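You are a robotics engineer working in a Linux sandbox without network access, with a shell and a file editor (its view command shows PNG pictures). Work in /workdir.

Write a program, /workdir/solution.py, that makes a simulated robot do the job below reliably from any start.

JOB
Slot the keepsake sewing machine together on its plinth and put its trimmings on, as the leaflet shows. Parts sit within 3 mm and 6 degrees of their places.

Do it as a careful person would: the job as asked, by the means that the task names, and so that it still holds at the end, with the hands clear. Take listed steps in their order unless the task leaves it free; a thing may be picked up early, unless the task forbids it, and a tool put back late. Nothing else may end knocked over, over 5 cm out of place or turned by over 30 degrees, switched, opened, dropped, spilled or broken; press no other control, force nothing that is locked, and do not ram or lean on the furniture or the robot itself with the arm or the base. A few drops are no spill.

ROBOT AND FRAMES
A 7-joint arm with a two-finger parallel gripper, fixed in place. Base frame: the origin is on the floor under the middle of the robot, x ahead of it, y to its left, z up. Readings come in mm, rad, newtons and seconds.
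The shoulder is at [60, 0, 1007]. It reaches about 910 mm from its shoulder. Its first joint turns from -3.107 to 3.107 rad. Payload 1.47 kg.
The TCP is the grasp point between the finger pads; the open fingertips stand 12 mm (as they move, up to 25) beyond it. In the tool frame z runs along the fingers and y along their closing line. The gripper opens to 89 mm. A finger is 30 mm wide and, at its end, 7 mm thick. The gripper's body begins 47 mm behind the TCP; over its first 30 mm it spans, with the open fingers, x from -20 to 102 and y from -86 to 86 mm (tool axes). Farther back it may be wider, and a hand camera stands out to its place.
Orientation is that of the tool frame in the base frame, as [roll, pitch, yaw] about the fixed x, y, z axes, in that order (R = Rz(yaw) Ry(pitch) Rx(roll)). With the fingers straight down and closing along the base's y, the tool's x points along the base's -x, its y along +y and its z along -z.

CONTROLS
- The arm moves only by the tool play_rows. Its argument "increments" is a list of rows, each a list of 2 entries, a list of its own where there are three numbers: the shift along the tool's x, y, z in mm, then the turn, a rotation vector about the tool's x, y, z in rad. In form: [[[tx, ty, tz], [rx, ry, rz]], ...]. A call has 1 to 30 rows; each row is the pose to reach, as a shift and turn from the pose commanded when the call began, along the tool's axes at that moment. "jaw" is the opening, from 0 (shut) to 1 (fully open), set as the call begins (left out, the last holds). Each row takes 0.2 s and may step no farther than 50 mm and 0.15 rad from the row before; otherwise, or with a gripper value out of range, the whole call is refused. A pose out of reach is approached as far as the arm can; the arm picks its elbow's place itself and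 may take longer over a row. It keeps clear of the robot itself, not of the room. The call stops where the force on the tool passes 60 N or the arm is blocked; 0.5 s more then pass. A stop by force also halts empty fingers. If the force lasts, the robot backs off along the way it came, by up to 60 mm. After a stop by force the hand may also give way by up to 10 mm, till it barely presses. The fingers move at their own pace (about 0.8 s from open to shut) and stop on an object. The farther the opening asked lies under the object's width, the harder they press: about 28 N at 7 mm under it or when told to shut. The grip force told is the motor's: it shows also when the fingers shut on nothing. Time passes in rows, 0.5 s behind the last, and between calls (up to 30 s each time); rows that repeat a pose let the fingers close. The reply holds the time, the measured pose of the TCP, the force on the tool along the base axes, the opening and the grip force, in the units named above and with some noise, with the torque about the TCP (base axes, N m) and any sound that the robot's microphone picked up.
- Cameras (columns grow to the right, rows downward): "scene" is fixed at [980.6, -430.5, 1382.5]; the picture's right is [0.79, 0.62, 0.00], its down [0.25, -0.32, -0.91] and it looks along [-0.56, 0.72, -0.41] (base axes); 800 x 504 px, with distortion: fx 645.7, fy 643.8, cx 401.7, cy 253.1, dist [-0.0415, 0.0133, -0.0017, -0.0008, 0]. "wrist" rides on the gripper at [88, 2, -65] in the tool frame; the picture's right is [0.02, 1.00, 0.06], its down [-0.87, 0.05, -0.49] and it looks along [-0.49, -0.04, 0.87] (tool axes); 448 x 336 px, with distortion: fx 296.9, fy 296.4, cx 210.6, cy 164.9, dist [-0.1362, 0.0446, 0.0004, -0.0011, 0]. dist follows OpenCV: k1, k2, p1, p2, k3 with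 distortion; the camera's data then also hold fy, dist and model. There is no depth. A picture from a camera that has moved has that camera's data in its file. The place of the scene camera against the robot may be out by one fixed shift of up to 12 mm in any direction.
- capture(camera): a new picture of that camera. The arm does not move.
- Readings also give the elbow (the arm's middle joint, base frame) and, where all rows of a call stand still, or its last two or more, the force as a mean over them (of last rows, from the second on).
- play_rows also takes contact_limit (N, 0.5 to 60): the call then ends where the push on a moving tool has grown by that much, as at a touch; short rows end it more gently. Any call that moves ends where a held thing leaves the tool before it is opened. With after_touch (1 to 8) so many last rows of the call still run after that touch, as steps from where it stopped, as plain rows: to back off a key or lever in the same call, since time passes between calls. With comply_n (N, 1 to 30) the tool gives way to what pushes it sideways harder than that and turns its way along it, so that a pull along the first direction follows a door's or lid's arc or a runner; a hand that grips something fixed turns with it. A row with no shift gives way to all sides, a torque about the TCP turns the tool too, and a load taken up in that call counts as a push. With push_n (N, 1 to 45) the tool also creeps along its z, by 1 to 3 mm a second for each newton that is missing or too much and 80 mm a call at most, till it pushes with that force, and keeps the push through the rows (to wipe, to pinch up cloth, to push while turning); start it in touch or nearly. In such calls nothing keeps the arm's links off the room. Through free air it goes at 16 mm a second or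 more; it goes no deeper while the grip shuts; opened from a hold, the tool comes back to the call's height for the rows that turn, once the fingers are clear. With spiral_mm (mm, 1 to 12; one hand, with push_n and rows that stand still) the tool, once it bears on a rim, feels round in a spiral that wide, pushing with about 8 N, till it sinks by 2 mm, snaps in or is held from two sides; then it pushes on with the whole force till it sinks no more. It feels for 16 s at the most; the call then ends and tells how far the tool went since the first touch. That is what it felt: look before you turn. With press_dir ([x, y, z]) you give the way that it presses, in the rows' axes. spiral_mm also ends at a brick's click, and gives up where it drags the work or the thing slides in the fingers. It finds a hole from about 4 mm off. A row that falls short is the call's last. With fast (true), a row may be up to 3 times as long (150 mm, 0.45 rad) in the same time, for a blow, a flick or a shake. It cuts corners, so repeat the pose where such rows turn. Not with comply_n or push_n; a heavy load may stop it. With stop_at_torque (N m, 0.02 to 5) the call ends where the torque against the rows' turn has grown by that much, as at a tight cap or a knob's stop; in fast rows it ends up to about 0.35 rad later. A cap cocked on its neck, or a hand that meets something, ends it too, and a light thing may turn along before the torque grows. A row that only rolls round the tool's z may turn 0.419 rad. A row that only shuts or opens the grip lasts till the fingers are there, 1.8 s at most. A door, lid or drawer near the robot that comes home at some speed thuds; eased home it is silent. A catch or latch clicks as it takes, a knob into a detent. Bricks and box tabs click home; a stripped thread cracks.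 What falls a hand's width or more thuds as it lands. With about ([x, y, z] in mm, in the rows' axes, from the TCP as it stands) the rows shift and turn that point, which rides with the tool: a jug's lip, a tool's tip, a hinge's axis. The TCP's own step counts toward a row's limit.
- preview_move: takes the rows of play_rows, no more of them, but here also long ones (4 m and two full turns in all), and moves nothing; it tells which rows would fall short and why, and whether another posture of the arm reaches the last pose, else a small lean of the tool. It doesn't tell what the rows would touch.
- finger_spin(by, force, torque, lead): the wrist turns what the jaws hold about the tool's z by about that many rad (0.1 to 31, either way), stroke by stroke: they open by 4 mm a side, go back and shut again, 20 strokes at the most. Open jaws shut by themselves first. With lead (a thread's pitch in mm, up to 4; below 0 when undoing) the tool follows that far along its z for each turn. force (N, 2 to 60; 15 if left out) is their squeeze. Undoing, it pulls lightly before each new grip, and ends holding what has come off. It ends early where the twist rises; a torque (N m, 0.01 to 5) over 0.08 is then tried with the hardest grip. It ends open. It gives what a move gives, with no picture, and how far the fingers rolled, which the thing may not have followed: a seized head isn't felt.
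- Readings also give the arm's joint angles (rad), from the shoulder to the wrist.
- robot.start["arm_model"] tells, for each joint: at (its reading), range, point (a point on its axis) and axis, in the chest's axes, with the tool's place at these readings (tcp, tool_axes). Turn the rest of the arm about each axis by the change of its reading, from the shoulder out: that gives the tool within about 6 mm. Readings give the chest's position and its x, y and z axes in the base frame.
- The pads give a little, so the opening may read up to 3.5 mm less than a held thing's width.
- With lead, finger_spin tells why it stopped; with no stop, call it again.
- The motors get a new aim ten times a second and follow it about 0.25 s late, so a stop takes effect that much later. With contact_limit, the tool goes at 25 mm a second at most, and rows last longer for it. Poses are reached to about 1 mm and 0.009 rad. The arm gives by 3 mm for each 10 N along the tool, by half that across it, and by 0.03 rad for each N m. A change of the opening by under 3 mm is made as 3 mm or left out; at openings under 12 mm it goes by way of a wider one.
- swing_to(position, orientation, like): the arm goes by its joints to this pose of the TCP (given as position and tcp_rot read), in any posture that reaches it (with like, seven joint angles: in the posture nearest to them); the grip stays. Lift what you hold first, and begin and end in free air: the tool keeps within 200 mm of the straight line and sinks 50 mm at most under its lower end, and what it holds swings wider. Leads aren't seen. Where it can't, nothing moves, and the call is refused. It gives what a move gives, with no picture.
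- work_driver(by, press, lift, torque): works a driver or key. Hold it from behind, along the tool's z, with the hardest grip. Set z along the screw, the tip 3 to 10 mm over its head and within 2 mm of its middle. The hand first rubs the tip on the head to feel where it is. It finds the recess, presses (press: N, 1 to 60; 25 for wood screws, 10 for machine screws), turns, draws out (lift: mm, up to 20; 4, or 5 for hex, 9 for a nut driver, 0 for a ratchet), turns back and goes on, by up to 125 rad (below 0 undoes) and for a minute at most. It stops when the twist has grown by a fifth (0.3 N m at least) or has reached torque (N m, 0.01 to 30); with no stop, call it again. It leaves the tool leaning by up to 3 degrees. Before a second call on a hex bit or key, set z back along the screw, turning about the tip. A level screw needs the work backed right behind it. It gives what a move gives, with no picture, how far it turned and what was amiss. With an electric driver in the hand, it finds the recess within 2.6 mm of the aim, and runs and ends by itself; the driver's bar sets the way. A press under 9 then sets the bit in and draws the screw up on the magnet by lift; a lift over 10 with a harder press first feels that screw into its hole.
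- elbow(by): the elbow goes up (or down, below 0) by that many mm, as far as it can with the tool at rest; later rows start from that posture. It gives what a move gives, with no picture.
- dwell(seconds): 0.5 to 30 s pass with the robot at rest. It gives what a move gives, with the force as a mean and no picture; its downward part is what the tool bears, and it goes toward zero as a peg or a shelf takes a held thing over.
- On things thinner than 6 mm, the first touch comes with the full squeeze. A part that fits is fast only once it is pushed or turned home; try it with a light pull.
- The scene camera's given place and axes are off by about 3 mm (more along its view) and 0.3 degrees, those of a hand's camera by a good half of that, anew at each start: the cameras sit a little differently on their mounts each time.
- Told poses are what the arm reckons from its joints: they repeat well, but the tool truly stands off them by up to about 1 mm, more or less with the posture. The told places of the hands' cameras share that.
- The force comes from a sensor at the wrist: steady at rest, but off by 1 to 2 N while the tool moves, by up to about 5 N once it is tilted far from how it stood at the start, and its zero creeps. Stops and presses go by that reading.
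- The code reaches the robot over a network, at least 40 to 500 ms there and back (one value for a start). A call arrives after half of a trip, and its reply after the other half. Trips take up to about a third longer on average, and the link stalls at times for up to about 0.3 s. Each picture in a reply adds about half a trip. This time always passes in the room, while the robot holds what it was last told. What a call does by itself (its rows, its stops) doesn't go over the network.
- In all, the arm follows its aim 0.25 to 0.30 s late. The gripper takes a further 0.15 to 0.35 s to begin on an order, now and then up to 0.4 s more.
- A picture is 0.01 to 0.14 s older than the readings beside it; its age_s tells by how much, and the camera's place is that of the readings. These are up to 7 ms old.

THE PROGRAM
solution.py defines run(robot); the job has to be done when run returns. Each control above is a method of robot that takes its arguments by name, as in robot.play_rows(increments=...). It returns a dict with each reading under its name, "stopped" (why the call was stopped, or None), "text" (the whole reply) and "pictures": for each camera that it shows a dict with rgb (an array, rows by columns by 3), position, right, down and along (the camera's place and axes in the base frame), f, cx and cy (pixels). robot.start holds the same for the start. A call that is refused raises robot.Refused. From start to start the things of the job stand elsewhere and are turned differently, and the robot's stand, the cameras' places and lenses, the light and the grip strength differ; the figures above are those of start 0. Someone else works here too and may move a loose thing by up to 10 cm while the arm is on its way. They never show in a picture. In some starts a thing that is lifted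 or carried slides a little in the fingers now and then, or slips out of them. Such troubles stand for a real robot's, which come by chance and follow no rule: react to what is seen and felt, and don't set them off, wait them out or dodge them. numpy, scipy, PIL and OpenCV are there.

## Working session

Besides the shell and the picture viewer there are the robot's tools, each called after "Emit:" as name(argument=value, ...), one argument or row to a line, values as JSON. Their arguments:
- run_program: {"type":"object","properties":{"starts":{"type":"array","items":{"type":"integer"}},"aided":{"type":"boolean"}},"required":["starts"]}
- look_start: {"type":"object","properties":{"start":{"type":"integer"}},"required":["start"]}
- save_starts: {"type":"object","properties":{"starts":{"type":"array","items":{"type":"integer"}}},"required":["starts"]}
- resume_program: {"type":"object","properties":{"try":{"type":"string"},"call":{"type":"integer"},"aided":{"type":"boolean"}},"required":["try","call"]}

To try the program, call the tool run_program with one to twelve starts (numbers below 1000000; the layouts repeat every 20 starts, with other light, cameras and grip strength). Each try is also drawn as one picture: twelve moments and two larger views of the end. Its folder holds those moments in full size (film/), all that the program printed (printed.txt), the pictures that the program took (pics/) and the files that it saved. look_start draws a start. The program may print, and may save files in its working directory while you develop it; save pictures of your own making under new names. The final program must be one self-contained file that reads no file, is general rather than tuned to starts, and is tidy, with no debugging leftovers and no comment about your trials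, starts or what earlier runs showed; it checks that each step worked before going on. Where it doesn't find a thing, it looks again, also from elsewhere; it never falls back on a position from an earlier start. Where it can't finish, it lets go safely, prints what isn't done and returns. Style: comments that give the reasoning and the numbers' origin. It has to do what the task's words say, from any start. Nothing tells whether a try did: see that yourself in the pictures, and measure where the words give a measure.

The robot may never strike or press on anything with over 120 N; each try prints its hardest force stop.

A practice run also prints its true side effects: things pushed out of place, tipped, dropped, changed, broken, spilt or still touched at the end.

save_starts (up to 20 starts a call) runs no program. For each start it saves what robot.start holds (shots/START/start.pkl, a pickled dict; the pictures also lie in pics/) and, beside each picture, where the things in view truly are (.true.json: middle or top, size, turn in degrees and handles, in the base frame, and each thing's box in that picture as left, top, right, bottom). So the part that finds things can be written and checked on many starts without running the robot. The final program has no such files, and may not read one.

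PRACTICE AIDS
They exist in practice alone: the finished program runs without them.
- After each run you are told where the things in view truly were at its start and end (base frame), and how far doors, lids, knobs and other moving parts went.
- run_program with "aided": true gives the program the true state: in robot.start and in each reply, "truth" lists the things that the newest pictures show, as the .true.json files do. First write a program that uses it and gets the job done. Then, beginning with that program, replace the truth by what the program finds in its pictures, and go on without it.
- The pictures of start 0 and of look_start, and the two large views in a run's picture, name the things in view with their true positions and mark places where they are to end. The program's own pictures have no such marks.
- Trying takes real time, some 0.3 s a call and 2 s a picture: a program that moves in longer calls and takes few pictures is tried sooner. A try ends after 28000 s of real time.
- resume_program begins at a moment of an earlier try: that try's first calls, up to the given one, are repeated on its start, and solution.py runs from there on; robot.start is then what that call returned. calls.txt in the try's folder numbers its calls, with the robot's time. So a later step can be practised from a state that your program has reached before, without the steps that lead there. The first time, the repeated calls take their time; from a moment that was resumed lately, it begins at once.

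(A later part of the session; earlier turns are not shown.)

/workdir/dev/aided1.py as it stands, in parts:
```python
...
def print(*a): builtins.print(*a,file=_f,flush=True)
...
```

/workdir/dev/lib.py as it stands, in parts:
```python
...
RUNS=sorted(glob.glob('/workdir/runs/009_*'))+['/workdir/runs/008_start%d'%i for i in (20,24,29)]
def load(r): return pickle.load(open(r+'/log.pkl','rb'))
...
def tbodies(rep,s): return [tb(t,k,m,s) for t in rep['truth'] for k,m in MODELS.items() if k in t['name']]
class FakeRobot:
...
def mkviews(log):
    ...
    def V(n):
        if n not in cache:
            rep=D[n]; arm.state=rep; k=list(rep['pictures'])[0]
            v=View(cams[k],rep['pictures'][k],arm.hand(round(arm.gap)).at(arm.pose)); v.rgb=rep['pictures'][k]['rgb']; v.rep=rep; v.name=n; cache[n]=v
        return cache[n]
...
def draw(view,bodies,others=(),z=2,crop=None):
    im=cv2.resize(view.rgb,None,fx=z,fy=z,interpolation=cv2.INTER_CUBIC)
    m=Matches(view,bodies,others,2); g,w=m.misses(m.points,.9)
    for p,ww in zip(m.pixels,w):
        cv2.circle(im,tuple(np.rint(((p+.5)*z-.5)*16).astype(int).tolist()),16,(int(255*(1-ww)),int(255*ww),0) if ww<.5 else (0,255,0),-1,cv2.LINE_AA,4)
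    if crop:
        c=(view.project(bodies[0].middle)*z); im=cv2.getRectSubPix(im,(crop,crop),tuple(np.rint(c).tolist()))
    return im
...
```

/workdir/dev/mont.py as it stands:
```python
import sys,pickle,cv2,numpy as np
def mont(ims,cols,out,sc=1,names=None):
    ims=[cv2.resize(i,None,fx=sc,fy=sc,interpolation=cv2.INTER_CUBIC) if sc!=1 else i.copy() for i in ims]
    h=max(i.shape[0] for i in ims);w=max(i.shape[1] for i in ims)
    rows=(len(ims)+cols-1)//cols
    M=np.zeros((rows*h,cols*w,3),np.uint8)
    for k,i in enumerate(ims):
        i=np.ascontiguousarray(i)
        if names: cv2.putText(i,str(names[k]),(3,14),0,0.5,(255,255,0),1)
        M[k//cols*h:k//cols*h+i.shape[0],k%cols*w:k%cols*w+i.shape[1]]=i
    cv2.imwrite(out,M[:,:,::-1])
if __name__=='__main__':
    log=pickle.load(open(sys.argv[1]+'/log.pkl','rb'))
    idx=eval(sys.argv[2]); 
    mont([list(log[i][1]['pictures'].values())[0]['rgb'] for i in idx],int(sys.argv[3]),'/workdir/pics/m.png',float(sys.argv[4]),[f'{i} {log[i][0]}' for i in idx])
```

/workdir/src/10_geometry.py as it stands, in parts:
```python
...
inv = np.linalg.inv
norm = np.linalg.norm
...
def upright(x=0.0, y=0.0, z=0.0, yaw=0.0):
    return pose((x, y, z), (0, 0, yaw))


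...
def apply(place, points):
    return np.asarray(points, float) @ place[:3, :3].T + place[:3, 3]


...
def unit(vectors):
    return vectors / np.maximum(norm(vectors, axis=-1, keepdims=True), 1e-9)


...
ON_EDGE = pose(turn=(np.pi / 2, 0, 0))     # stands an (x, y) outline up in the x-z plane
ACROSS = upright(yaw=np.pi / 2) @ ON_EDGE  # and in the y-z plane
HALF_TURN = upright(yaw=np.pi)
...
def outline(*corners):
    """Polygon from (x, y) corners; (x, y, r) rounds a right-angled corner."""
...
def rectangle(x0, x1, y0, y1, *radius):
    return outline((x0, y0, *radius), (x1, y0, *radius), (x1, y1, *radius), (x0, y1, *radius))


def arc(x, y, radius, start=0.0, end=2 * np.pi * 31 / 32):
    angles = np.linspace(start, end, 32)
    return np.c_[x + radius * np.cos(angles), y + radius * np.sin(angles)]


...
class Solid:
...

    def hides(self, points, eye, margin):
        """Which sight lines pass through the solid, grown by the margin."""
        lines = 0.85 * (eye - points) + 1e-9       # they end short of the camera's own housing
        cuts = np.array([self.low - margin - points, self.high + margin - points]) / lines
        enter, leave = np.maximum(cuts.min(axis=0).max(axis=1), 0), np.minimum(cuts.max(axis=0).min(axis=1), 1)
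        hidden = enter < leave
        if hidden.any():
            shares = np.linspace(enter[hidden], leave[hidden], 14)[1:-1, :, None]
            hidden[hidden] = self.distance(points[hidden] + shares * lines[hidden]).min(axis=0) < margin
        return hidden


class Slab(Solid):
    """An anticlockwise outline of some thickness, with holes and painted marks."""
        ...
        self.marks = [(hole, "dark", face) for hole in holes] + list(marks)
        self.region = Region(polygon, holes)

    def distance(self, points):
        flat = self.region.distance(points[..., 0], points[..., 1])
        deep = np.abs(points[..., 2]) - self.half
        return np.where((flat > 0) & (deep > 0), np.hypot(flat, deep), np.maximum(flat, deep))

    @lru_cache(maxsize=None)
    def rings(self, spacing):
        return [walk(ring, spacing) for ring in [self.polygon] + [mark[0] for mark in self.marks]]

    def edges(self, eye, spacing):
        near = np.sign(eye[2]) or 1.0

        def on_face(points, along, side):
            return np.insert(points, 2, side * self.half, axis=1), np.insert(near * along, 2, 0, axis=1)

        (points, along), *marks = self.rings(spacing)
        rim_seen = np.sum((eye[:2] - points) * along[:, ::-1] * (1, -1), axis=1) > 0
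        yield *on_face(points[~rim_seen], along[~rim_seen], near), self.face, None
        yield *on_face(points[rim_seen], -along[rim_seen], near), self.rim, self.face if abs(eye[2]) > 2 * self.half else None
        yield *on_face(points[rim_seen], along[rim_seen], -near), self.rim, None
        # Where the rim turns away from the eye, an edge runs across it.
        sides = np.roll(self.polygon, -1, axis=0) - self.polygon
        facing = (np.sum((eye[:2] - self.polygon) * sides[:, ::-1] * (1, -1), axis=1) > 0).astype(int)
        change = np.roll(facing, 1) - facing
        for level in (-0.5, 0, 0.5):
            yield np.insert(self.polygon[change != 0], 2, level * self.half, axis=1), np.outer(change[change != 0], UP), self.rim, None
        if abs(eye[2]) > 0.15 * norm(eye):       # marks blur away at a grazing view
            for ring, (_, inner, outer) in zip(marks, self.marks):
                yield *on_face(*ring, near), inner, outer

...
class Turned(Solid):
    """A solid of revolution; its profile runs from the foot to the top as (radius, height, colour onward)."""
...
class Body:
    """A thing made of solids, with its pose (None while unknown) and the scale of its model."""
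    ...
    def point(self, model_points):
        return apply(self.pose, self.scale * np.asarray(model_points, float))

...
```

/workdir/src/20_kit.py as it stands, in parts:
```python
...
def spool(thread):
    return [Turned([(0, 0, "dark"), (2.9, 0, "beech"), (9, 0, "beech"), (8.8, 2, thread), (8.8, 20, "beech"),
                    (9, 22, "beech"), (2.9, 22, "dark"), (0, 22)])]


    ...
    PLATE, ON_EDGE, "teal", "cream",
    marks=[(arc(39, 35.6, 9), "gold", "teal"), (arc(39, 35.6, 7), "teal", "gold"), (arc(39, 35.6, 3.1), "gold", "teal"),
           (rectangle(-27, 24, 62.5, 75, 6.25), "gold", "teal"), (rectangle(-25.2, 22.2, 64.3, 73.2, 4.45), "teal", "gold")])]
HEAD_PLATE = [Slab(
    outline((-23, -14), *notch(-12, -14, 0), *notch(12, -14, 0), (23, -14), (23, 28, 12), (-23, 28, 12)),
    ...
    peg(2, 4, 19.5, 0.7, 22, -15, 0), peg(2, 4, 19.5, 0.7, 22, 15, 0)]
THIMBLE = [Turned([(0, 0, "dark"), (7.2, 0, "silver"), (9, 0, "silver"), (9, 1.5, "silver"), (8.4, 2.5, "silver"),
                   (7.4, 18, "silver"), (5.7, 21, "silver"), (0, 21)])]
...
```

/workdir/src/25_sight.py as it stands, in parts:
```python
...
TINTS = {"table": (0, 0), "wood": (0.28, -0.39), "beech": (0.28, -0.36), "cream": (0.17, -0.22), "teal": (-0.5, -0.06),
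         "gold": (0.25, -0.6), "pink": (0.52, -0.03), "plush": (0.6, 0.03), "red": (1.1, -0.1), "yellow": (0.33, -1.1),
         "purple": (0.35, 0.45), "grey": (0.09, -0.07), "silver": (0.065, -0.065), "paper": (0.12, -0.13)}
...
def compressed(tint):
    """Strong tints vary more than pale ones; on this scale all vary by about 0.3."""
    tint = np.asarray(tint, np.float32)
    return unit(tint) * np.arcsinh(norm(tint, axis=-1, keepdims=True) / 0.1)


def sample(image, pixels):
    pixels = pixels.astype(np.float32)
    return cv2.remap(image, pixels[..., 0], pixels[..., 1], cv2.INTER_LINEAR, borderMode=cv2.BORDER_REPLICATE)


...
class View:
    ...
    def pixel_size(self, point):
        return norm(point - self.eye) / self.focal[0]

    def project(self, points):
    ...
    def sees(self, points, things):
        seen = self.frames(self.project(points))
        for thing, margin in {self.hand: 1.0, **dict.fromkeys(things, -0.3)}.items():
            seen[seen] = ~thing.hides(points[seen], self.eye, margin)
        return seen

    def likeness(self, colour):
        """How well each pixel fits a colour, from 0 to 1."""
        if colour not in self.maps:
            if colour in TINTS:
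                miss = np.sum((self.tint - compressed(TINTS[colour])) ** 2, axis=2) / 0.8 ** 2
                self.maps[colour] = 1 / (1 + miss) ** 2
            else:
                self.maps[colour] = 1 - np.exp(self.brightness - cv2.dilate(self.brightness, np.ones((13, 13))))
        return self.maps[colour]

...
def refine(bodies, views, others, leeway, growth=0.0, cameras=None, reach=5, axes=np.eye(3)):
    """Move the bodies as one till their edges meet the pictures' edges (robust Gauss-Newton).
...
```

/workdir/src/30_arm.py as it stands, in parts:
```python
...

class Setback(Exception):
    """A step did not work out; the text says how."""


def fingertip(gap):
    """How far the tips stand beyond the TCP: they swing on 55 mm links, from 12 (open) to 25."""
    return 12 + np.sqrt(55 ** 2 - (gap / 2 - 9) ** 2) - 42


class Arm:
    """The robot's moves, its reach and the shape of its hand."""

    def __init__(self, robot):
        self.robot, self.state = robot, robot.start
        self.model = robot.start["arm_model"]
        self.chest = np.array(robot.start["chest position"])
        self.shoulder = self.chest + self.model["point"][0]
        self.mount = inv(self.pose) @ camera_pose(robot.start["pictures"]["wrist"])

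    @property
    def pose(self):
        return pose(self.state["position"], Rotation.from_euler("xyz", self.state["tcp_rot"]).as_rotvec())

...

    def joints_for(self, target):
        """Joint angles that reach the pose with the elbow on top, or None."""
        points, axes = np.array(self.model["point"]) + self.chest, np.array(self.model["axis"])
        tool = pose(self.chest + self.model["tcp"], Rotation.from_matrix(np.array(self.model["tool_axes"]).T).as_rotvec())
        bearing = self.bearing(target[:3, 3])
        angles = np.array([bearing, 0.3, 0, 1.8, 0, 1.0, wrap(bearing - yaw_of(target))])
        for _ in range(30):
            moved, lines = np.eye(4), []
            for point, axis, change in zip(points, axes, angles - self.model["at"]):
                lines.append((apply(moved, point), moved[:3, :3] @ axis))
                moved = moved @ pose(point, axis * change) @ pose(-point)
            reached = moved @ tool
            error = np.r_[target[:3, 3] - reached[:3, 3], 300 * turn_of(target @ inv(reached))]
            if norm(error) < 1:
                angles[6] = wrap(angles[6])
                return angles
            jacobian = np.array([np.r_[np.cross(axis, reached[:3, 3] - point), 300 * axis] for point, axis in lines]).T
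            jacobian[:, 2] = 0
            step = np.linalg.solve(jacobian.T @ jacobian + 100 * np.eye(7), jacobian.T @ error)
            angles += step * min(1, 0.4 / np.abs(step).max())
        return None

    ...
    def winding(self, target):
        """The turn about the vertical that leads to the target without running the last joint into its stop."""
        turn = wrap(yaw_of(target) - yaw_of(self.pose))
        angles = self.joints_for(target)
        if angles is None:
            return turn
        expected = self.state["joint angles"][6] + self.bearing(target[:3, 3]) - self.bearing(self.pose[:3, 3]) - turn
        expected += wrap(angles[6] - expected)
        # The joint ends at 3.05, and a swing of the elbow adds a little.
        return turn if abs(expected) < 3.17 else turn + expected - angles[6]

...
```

View /workdir/pics/m.png

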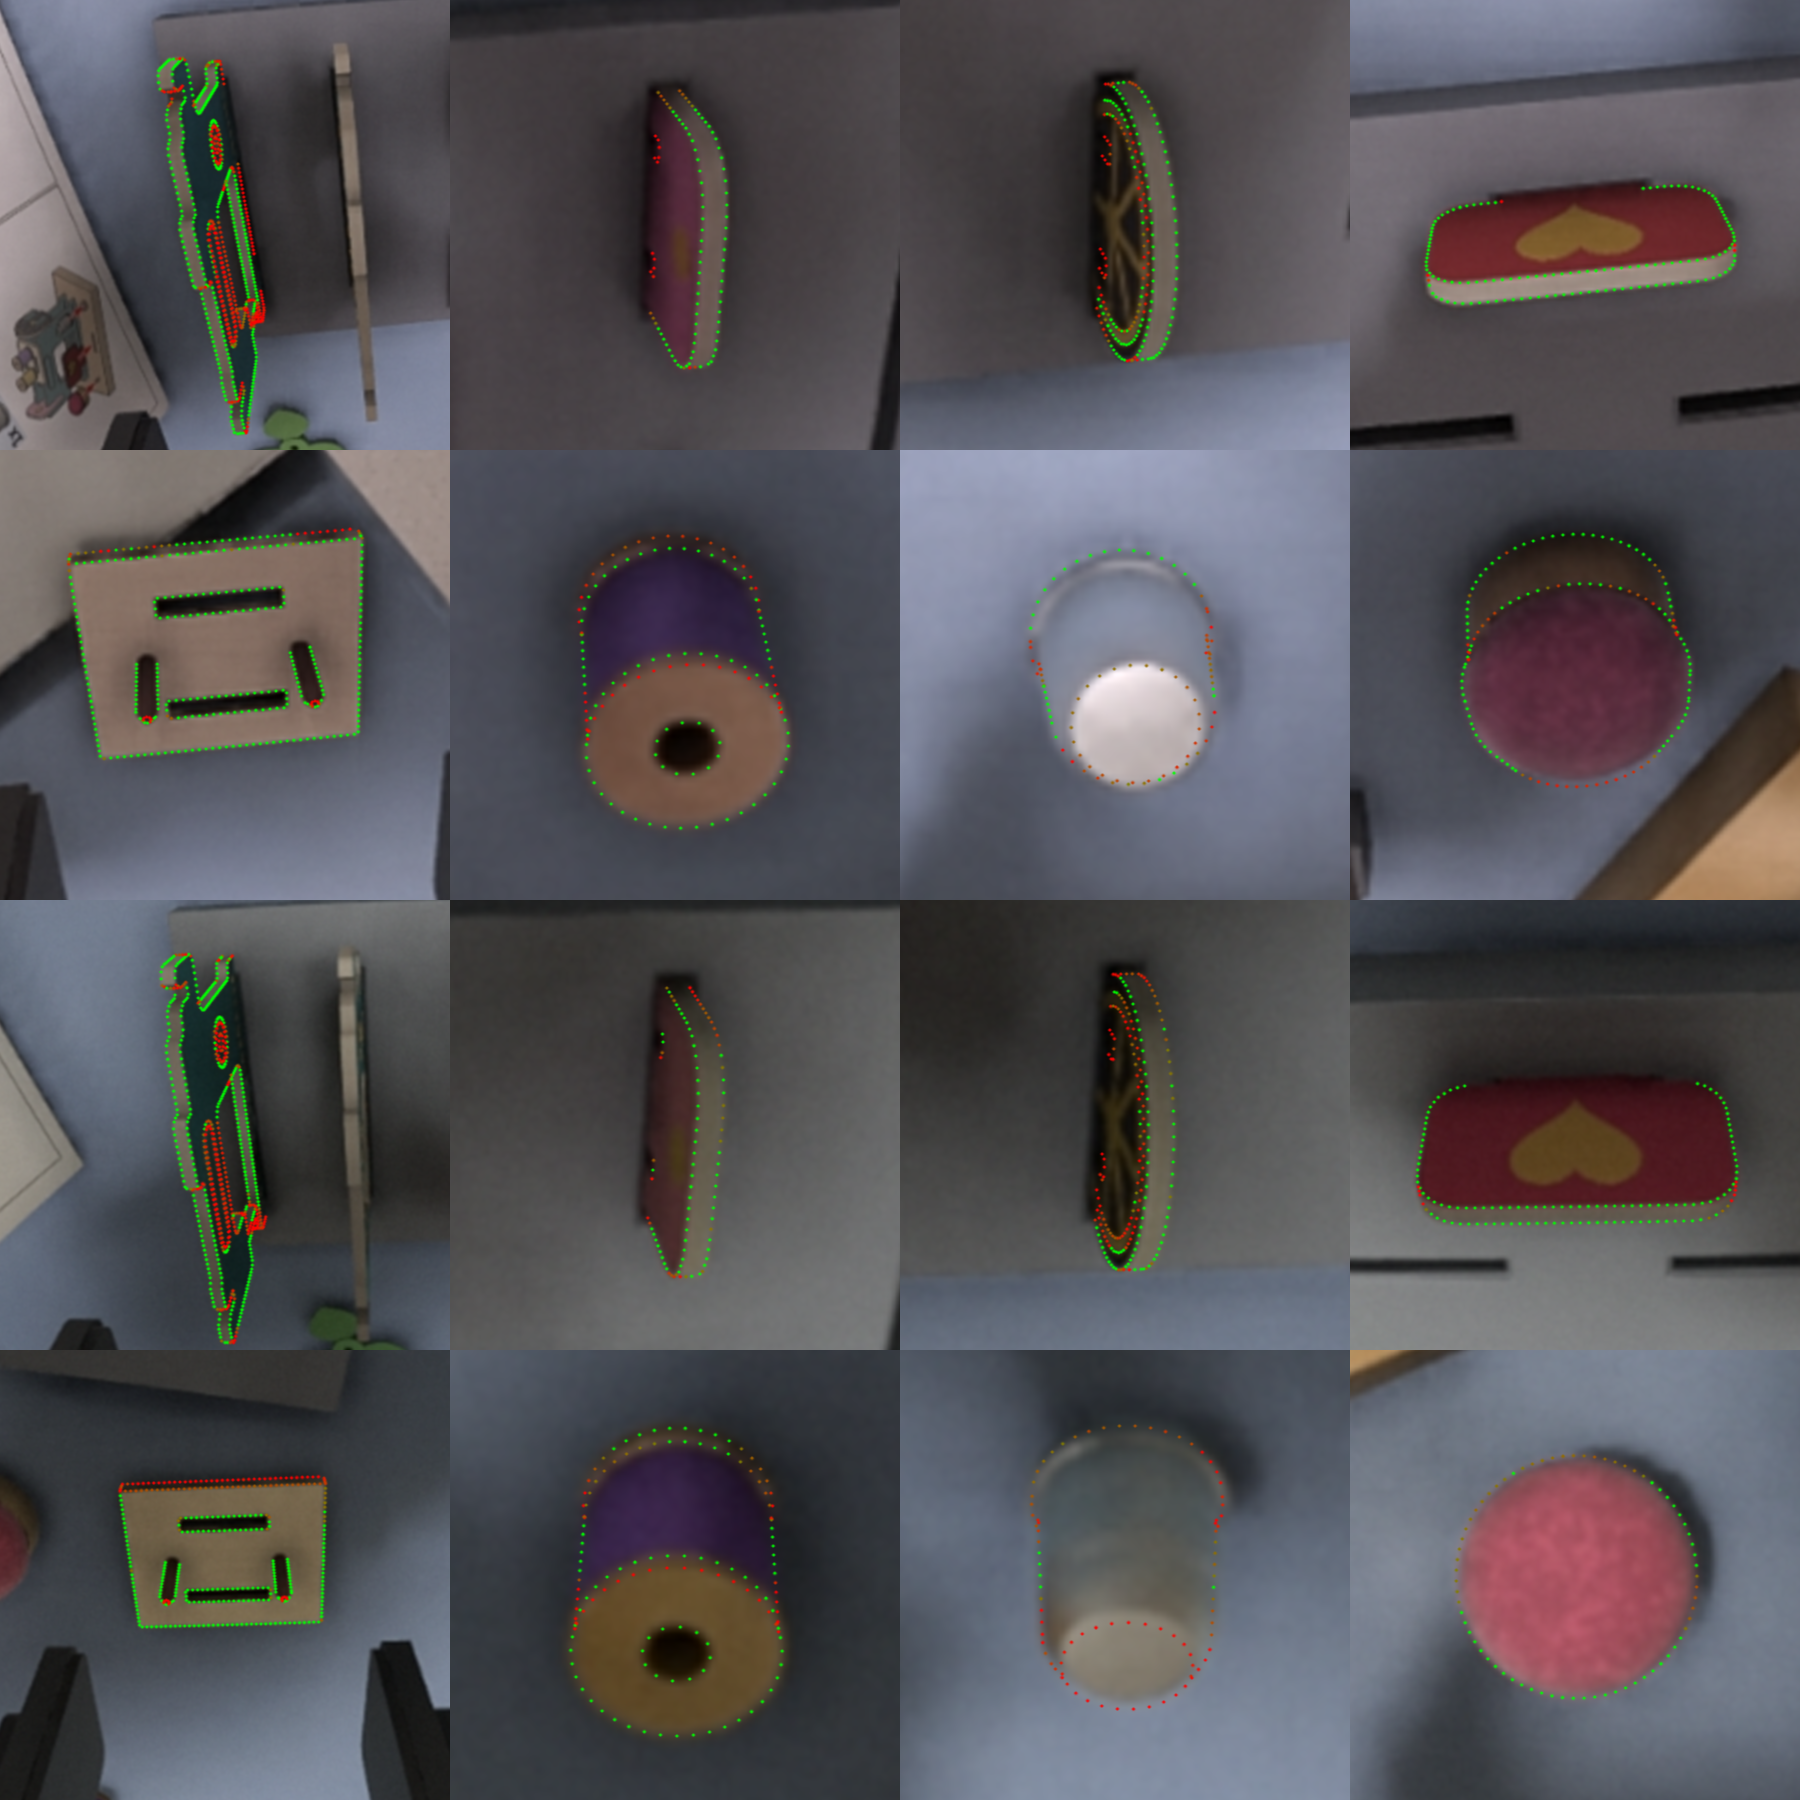

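```bash
cd /workdir/dev && cat > th1.py <<'E'
from lib import *
C=pickle.load(open('cal.pkl','rb')); ims=[]
def thimble(x): return [Turned([(0,0,'dark'),(7.2,0,'silver'),(x[0],0,'silver'),(x[0],x[3],None),(8.4,x[3]+.5,'silver'),(x[4],18,None),(x[1],x[2],'silver'),(0,x[2])])]
M=thimble([9,6.1,21,1.5,7.6])
for r in RUNS:
    log=load(r); arm,cams,V=mkviews(log); cams['wrist'].fix=C[r][2]; names=dict(log)
    if 'thimble lift' not in names or len(ims)>=63: continue
    for n in('thimble look','thimble pre','thimble lift'):
        v=V(n); b=[x for x in tbodies(v.rep,C[r][1]) if x.name=='thimble']
        if not b: ims+=[np.zeros((5,5,3),np.uint8)]*3; continue
        b=Body('',M,b[0].pose,b[0].scale); refine([b],[v],[],(2,2,.15,0,0,0))
        z=int(85*v.pixel_size(b.middle)/b.radius*1.2); c=tuple(np.rint(v.project(b.middle)*z).tolist())
        cr=lambda a:cv2.getRectSubPix(cv2.resize(a,None,fx=z,fy=z,interpolation=cv2.INTER_CUBIC),(200,200),c)
        ims+=[cr(v.rgb),draw(v,[b],[],z,200),cr(cv2.merge([(255*v.likeness('silver')).astype(np.uint8)]*3))]
        t=sample(v.tint,v.project(b.point([[0,0,21]]))[None])[0,0]; print(r[-2:],n,np.sinh(norm(t))*.1*unit(t),end='; ')
    print()
mont(ims,9,'../pics/m.png')
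E
python th1.py
```

```text
23 thimble look [ 0.12 -0.21]; 23 thimble pre [ 0.13 -0.24]; 23 thimble lift [ 0.15 -0.27]; 
25 thimble look [ 0.13 -0.11]; 25 thimble pre [ 0.13 -0.11]; 25 thimble lift [ 0.14 -0.12]; 
26 thimble look [ 0.12 -0.13]; 26 thimble pre [ 0.13 -0.13]; 26 thimble lift [ 0.12 -0.16]; 
27 thimble look [ 0.15 -0.17]; 27 thimble pre [ 0.16 -0.2 ]; 27 thimble lift [ 0.14 -0.21]; 
28 thimble look [ 0.08 -0.17]; 28 thimble pre [ 0.09 -0.17]; 28 thimble lift [ 0.08 -0.16]; 
30 thimble look [ 0.11 -0.09]; 30 thimble pre [ 0.14 -0.1 ]; 30 thimble lift [ 0.15 -0.13]; 
31 thimble look [ 0.09 -0.09]; 31 thimble pre [ 0.09 -0.09]; 31 thimble lift [ 0.1  -0.09]; 
```

View /workdir/pics/m.png

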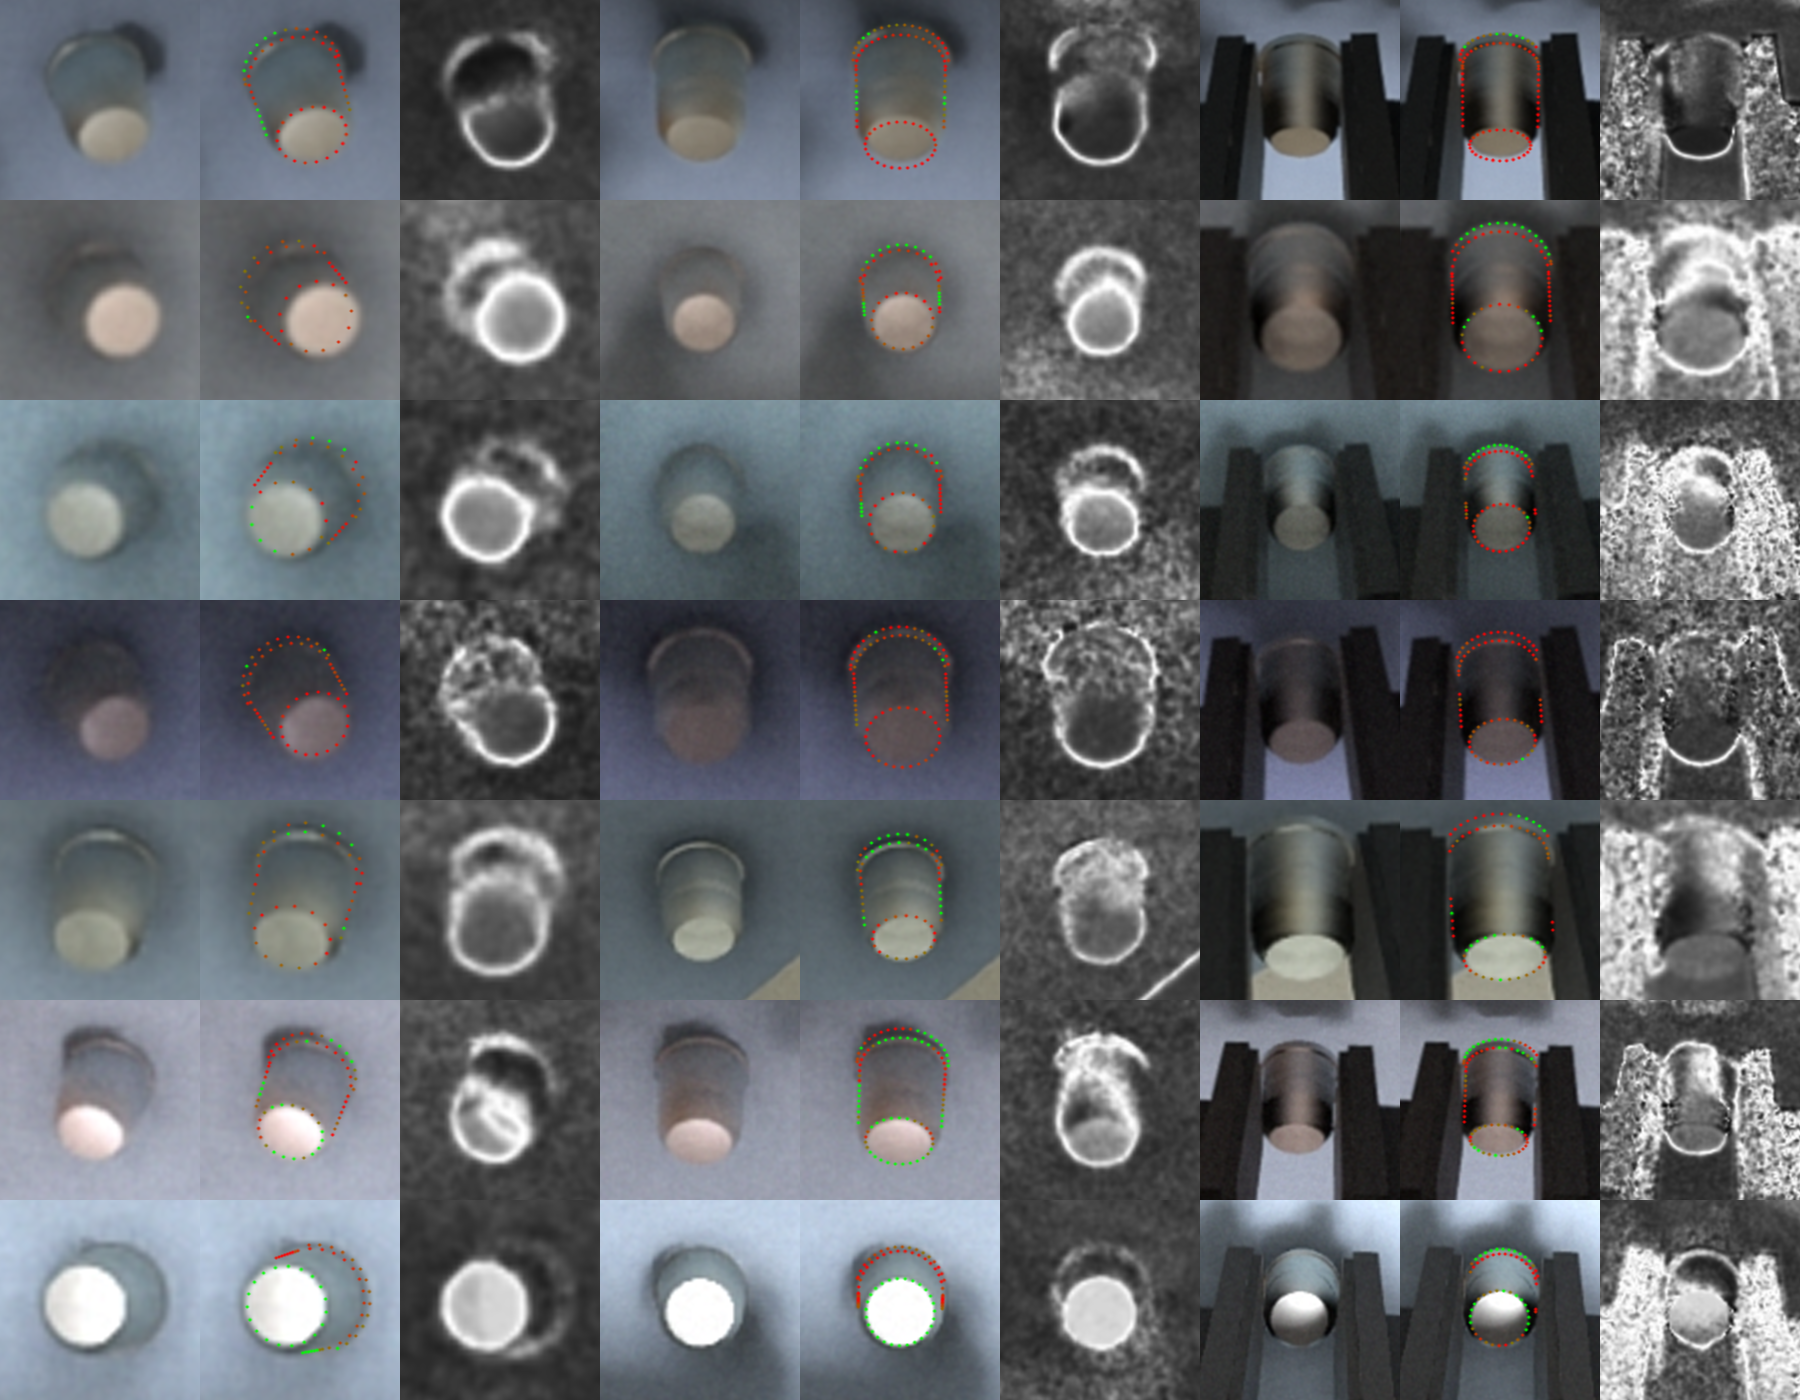

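```bash
cd /workdir/dev && cat > col3.py <<'E'
from lib import *
import collections
C=pickle.load(open('cal.pkl','rb'))
ring=lambda r,z:[(r*np.cos(a),r*np.sin(a),z) for a in np.arange(8)*.785]
two=lambda *xz:[(x,y,z) for x,z in xz for y in(-2,2)]
P={'teal':('machine side',two((39,52),(-46,58),(45,70))),'pink':('head plate',two((13,15),(-13,15))),'red':('heart sign',two((20,12),(-20,12))),'gold':('heart sign',two((0,15))),
'yellow':('yellow mini',ring(8.8,11)),'purple':('purple mini',ring(8.8,11)),'beech':('purple mini',ring(6,22)),'beech2':('pincushion',ring(15,5)),'plush':('pincushion',ring(6,26.3)),'cream':('spool deck',[(0,0,4),(21,17,4),(-21,-17,4)]),
'silver':('thimble',[(0,0,21)]),'wood':('plinth',[(x,y,0) for x in(-70,-30,30,70) for y in(-40,-12,40)]),'grey':('parts stand',[(x,y,0) for x in(-70,0,70) for y in(-50,0)])}
out=collections.defaultdict(list)
for r in RUNS:
    log=load(r); arm,cams,V=mkviews(log); cams['wrist'].fix=C[r][2]; per=collections.defaultdict(list)
    for n,rep in log[1:]:
        if 'wrist' not in rep['pictures'] or not n.endswith(('pre','done','end','l1')): continue
        v=V(n); B=tbodies(rep,C[r][1])
        for c,(k,pts) in P.items():
            for b in B:
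                if b.name==k and b.tilt<3 and v.pixel_size(b.middle)<.8:
                    q=b.point(pts); e=unit(apply(inv(b.pose),v.eye))
                    if c in('teal','pink','red','gold') and abs(e[1])<.35: continue
                    ok=v.sees(q,B)
                    if c in('yellow','purple','beech2'): ok&=unit(np.array(pts)*[1,1,0])@e>.35
                    if ok.any(): per[c]+=list(sample(v.tint,v.project(q[ok])[None])[0])
    for c in per: out[c].append(np.median(per[c],axis=0))
for c in out:
    t=np.mean(out[c],axis=0); print(c,len(out[c]),np.sinh(norm(t))*.1*unit(t),np.sort(norm(out[c]-t,axis=1)))
E
python col3.py
```

```text
bash:  2666 Killed                     python col3.py
```

```bash
cd /workdir && python - <<'E'
p='src/10_geometry.py'; s=open(p).read()
s=s.replace('''    def hides(self, points, eye, margin):
        """Which''','''    def moved(self, motion):
        twin = copy.copy(self)
        twin.place = motion @ self.place
        return twin

    def hides(self, points, eye, margin):
        """Which''')
open(p,'w').write(s)
p='src/30_arm.py'; s=open(p).read()
a=s.index('    @lru_cache(maxsize=None)\n    def hand'); b=s.index('    def joints_for')
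s=s[:a]+'''    @lru_cache(maxsize=None)
    def hand(self, gap):
        """The hand in the tool frame, at an opening in whole mm."""
        return Body("hand", PALM + self.bracket + fingers(gap), np.eye(4))

    @lru_cache(maxsize=None)
    def skin(self, gap):
        return np.vstack([apply(solid.place, solid.skin(7 if solid in PALM else 4)) for solid in self.hand(gap).solids])

'''+s[b:]
s=s.replace('''["pictures"]["wrist"])
''','''["pictures"]["wrist"])
        camera = apply(self.mount, (0, 0, -15))[::2]
        self.bracket = [Slab(rectangle(-15, 15, -15, 15), 30, self.mount @ upright(z=-15)),
                        Slab(outline((35, -116), (35, -128), camera - (0, 6), camera + (0, 6)), 14, ON_EDGE)]
''')
s=s.replace('''

class Setback''','''
# The hand as traced in the cameras' pictures: its body in the tool frame, a finger from the middle of its pad's tip.
PALM = [Slab(outline((-20, -47), (-38, -150), (-38, -300), (38, -300), (38, -150), (30, -47)), 100, ON_EDGE),
        Slab(rectangle(-57, -30, -120, -80), 32, ON_EDGE)]
FINGER = [Slab(outline((-15, -38), (15, -38), (15, 0, 3), (-15, 0, 3)), 7, upright(y=3.7) @ ON_EDGE, "black"),
          Slab(rectangle(-10, 10, -38, -9), 6, upright(y=10) @ ON_EDGE)]


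class Setback''')
s=s.replace('''

class Arm:''','''

@lru_cache(maxsize=None)
def fingers(gap):
    half, tip = gap / 2, fingertip(gap)
    knuckle = np.array([52 + 0.78 * half, -41 - 0.55 * half])
    links = outline((half + 1, tip - 38), (min(half + 1, 15), -47), (45, -85), knuckle - (0, 9), knuckle, (half + 17, tip - 38))
    one = [solid.moved(upright(0, half, tip)) for solid in FINGER] + [Slab(links, 30, ACROSS)]
    return one + [solid.moved(HALF_TURN) for solid in one]


class Arm:''')
open(p,'w').write(s)
p='src/20_kit.py'; s=open(p).read()
a=s.index(''',
    marks=[(arc(39'''); b=s.index('HEAD_PLATE =')
s=s[:a]+')]\n'+s[b:]
s=s.replace('''(2.9, 0, "beech"), (9, 0, "beech"), (8.8, 2, thread), (8.8, 20, "beech"),
                    (9, 22, "beech"), (2.9, 22, "dark"), (0, 22)])]''','''(2.7, 0, "beech"), (9.1, 0, "beech"), (8.5, 2, thread),
                    (9.1, 22, "beech"), (2.7, 22, "dark"), (0, 22)])]''')
a=s.index('THIMBLE ='); b=s.index('STAND =')
s=s[:a]+'''THIMBLE = [Turned([(0, 0, "dark"), (7.2, 0, "silver"), (9.2, 0, "silver"), (8.4, 3, "silver"), (7.6, 18, "silver"),
                   (6.6, 20.2, None), (6.1, 21, "silver"), (0, 21)])]
PINCUSHION = [Turned([(0, 0, "dark"), (3.3, 0, "beech"), (14.5, 0, "beech"), (14.5, 12, "plush"), (15.8, 15, "plush"),
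                      (14.9, 19.5, "plush"), (12.1, 23.4, "plush"), (7.8, 26.2, "plush"), (0, 27.5)])]
'''+s[b:]
open(p,'w').write(s)
E
sed -i 's/> 0.15 \* norm(eye):  /> 0.3 * norm(eye):  /' src/10_geometry.py; cd dev; python col3.py
```

```text
silver 15 [ 0.12 -0.15] [0.03 0.04 0.06 0.08 0.15 0.16 0.16 0.19 0.21 0.22 0.29 0.32 0.34 0.35 0.42]
wood 15 [ 0.3  -0.42] [0.06 0.07 0.09 0.11 0.14 0.18 0.2  0.24 0.25 0.27 0.28 0.31 0.33 0.41 0.41]
red 15 [ 0.98 -0.14] [0.05 0.08 0.1  0.18 0.19 0.2  0.22 0.24 0.28 0.64 0.65 0.66 0.81 0.88 1.06]
gold 15 [ 0.35 -0.87] [0.03 0.04 0.04 0.09 0.1  0.14 0.14 0.23 0.24 0.24 0.31 0.31 0.38 0.42 0.46]
grey 15 [ 0.11 -0.11] [0.03 0.05 0.1  0.1  0.11 0.11 0.12 0.12 0.17 0.19 0.23 0.25 0.29 0.29 0.38]
plush 14 [0.71 0.06] [0.05 0.14 0.14 0.18 0.18 0.22 0.23 0.27 0.28 0.29 0.46 0.48 0.59 0.66]
teal 13 [-0.45 -0.09] [0.05 0.09 0.09 0.13 0.21 0.28 0.28 0.29 0.29 0.36 0.39 0.54 0.58]
pink 13 [ 0.62 -0.01] [0.07 0.17 0.19 0.26 0.26 0.28 0.28 0.35 0.48 0.49 0.51 0.56 0.65]
cream 13 [ 0.2  -0.29] [0.02 0.09 0.12 0.12 0.16 0.2  0.2  0.23 0.28 0.29 0.42 0.44 0.51]
beech2 14 [ 0.26 -0.3 ] [0.04 0.06 0.14 0.17 0.2  0.24 0.3  0.31 0.32 0.33 0.38 0.39 0.4  0.51]
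yellow 12 [ 0.32 -1.45] [0.08 0.1  0.18 0.2  0.23 0.23 0.5  0.54 0.57 0.57 0.58 0.62]
purple 13 [0.41 0.41] [0.07 0.08 0.1  0.12 0.14 0.18 0.19 0.21 0.22 0.29 0.29 0.3  0.34]
beech 14 [ 0.31 -0.48] [0.07 0.11 0.12 0.16 0.18 0.2  0.2  0.24 0.3  0.34 0.38 0.4  0.45 0.51]
```

```bash
cd /workdir && python - <<'E'
p='src/25_sight.py'; s=open(p).read()
a=s.index('TINTS = '); b=s.index('FLAT = ')
s=s[:a]+'''TINTS = {"table": (0, 0), "grey": (0.11, -0.11), "silver": (0.12, -0.15), "cream": (0.19, -0.27), "wood": (0.3, -0.42),
         "beech": (0.29, -0.41), "gold": (0.33, -0.75), "yellow": (0.32, -1.4), "teal": (-0.45, -0.09),
         "red": (0.98, -0.14), "pink": (0.62, 0), "plush": (0.71, 0.06), "purple": (0.41, 0.41)}
'''+s[b:]
s=s.replace('''                miss = np.sum((self.tint - compressed(TINTS[colour])) ** 2, axis=2) / 0.8 ** 2
''','''                tint = compressed(TINTS[colour])
                miss = np.sum((self.tint - tint) ** 2, axis=2) / max(0.75, 0.6 * norm(tint) - 0.4) ** 2
''').replace('"""Strong tints vary more than pale ones; on this scale all vary by about 0.3."""','"""Strong tints vary far more than pale ones; on this scale they vary by 0.2 (grey) to 0.5 (red)."""')
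open(p,'w').write(s)
import pickle,numpy as np
for r in (27,30,28):
    log=pickle.load(open(f'runs/009_start{r}/log.pkl','rb'))
    print(r,' | '.join('%s %.1f %.1f %.1f %.1f'%(n.split()[-1][:5],*np.array(rep['joint angles'])[[0,1,2,6]]) for n,rep in log if n.endswith(('pre','hover','0','1','2','3'))))
print(log[0][1]['arm_model'])
E
```

```text
27 over0 3.0 -0.4 -1.6 -2.2 | over1 3.0 -0.6 -1.9 -2.2 | over2 2.9 -0.7 -2.1 -2.3 | scene 2.9 -0.7 -2.1 -2.3 | cal0 3.1 -1.0 -1.9 -2.1 | cal1 2.9 -0.9 -1.9 -1.0 | cal2 3.1 -1.3 -1.6 1.5 | cal3 3.1 -1.3 -1.5 1.5 | pre 3.1 -1.2 -1.6 1.7 | hover 3.1 -1.2 -1.7 1.7 | lost0 3.1 -1.2 -1.6 1.7 | lost1 3.1 -1.2 -1.6 -0.3 | lost2 3.1 -1.2 -1.6 -0.3 | lost3 3.1 -1.1 -1.6 -0.2 | pre 3.1 -1.0 -1.6 1.6 | hover 3.0 -1.2 -1.6 1.9 | lost0 3.0 -1.1 -1.6 1.8 | lost1 3.1 -1.1 -1.6 0.9 | lost2 3.1 -1.1 -1.6 0.9 | lost3 3.1 -1.1 -1.6 0.9 | pre 3.1 -1.0 -1.6 -1.9 | hover 3.1 -0.8 -2.1 0.5 | lost0 3.1 -0.7 -2.0 0.4 | lost1 3.0 -1.0 -1.5 -1.8 | lost2 3.0 -0.7 -1.6 -0.4 | lost3 3.1 -0.8 -1.6 0.9 | pre 2.8 -1.1 -1.6 -0.0 | hover 3.0 -0.9 -2.1 2.2 | pre 3.1 -1.4 -1.6 2.7 | hover 3.0 -1.2 -1.6 2.6 | lost0 3.1 -1.2 -1.6 2.5 | lost1 3.1 -1.2 -1.6 -0.9 | lost2 3.1 -1.2 -1.6 -0.9 | lost3 3.1 -1.3 -1.6 -0.7
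30 over0 1.2 0.0 0.0 -2.4 | over1 1.0 -0.1 -0.2 -2.4 | over2 0.8 0.0 -0.4 -2.5 | scene 0.8 0.0 -0.4 -2.5 | cal0 0.9 0.2 -0.3 -2.6 | cal1 0.9 0.3 -0.4 -1.6 | cal2 1.3 0.4 -0.9 1.0 | cal3 1.4 0.8 -1.1 2.3 | pre 1.5 0.8 -0.7 1.6 | hover 1.3 0.5 -0.8 0.8 | pre 1.6 0.6 -0.8 1.7 | hover 1.3 0.5 -0.8 0.8 | pre 1.4 0.5 -0.3 -1.2 | hover 1.7 0.5 -1.1 2.4 | pre 1.5 0.4 -0.5 -1.4 | hover 1.4 0.8 -1.2 2.1 | pre 2.7 -0.4 -1.9 -0.1 | hover 1.6 0.8 -1.3 2.1 | pre 0.6 1.2 -0.8 1.5 | hover 1.8 0.6 -1.3 3.0 | pre 1.9 0.2 -1.3 2.3 | hover 2.8 -0.6 -2.0 1.7 | pre 3.0 -1.2 -1.6 -1.8 | hover 2.7 -0.4 -2.2 2.9 | pre 2.5 -0.9 -1.9 0.8 | hover 2.6 -0.6 -2.2 2.5 | pre 3.1 -1.3 -1.5 -0.4 | hover 2.5 -1.4 -1.3 -1.8 | lost0 2.5 -1.3 -1.1 -1.9 | lost1 2.9 -1.3 -1.5 -1.8 | lost2 3.1 -1.3 -1.6 -0.6 | lost3 2.8 -1.0 -1.7 2.5
28 over0 1.2 0.2 -0.2 -2.6 | over1 1.0 0.2 -0.3 -2.6 | over2 0.8 0.4 -0.5 -2.6 | scene 0.8 0.4 -0.5 -2.6 | cal0 0.9 0.5 -0.3 -2.7 | cal1 0.9 0.5 -0.5 -1.7 | cal2 1.3 0.8 -1.0 0.9 | cal3 1.1 1.2 -1.1 2.4 | pre 1.4 1.0 -1.0 1.7 | hover 1.3 0.9 -1.0 1.1 | pre 1.5 0.9 -0.9 1.7 | hover 1.3 0.8 -0.9 1.1 | pre 1.4 0.7 -0.4 -1.1 | hover 1.2 0.7 -0.7 -0.2 | pre 1.3 0.5 -0.5 -1.3 | hover 1.0 0.7 -0.7 -0.4 | pre 0.8 1.1 -1.0 1.7 | hover 1.1 0.7 -0.7 -0.4 | pre 0.9 0.9 -1.0 0.8 | hover 1.3 0.8 -1.0 1.4 | pre 1.4 0.4 -0.3 -2.5 | hover 1.6 0.9 -1.2 2.4 | pre 1.5 0.5 -0.9 0.4 | hover 1.4 0.8 -1.1 2.0 | pre 1.7 0.6 -1.1 1.1 | hover 1.6 0.7 -0.9 0.8
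{'at': [1.38597, -0.14067, 0.0192, 1.89106, 0.00349, 1.3912, -1.73765], 'range': [[-3.05433, 3.05433], [-2.02458, 2.05949], [-3.05433, 3.05433], [-0.05236, 3.15905], [-3.05433, 3.05433], [-1.65806, 3.10669], [-3.05433, 3.05433]], 'point': [[60.0, 0.0, 0.0], [60.0, 0.0, 0.0], [52.5, -40.4, 290.1], [61.0, 10.9, 297.5], [118.9, 356.9, 312.5], [118.9, 356.9, 312.5], [131.4, 431.9, 215.5]], 'axis': [[0.0, 0.0, 1.0], [-0.983, 0.1837, 0.0], [-0.0258, -0.1378, 0.9901], [-0.9863, 0.165, -0.0027], [0.1628, 0.9703, -0.1787], [-0.9862, 0.1656, 0.0007], [-0.0007, 0.0, -1.0]], 'slides': [False, False, False, False, False, False, False], 'tcp': [131.3, 431.9, 65.7], 'tool_axes': [[-1.0, -0.0005, 0.0007], [-0.0005, 1.0, 0.0], [-0.0007, 0.0, -1.0]]}
```

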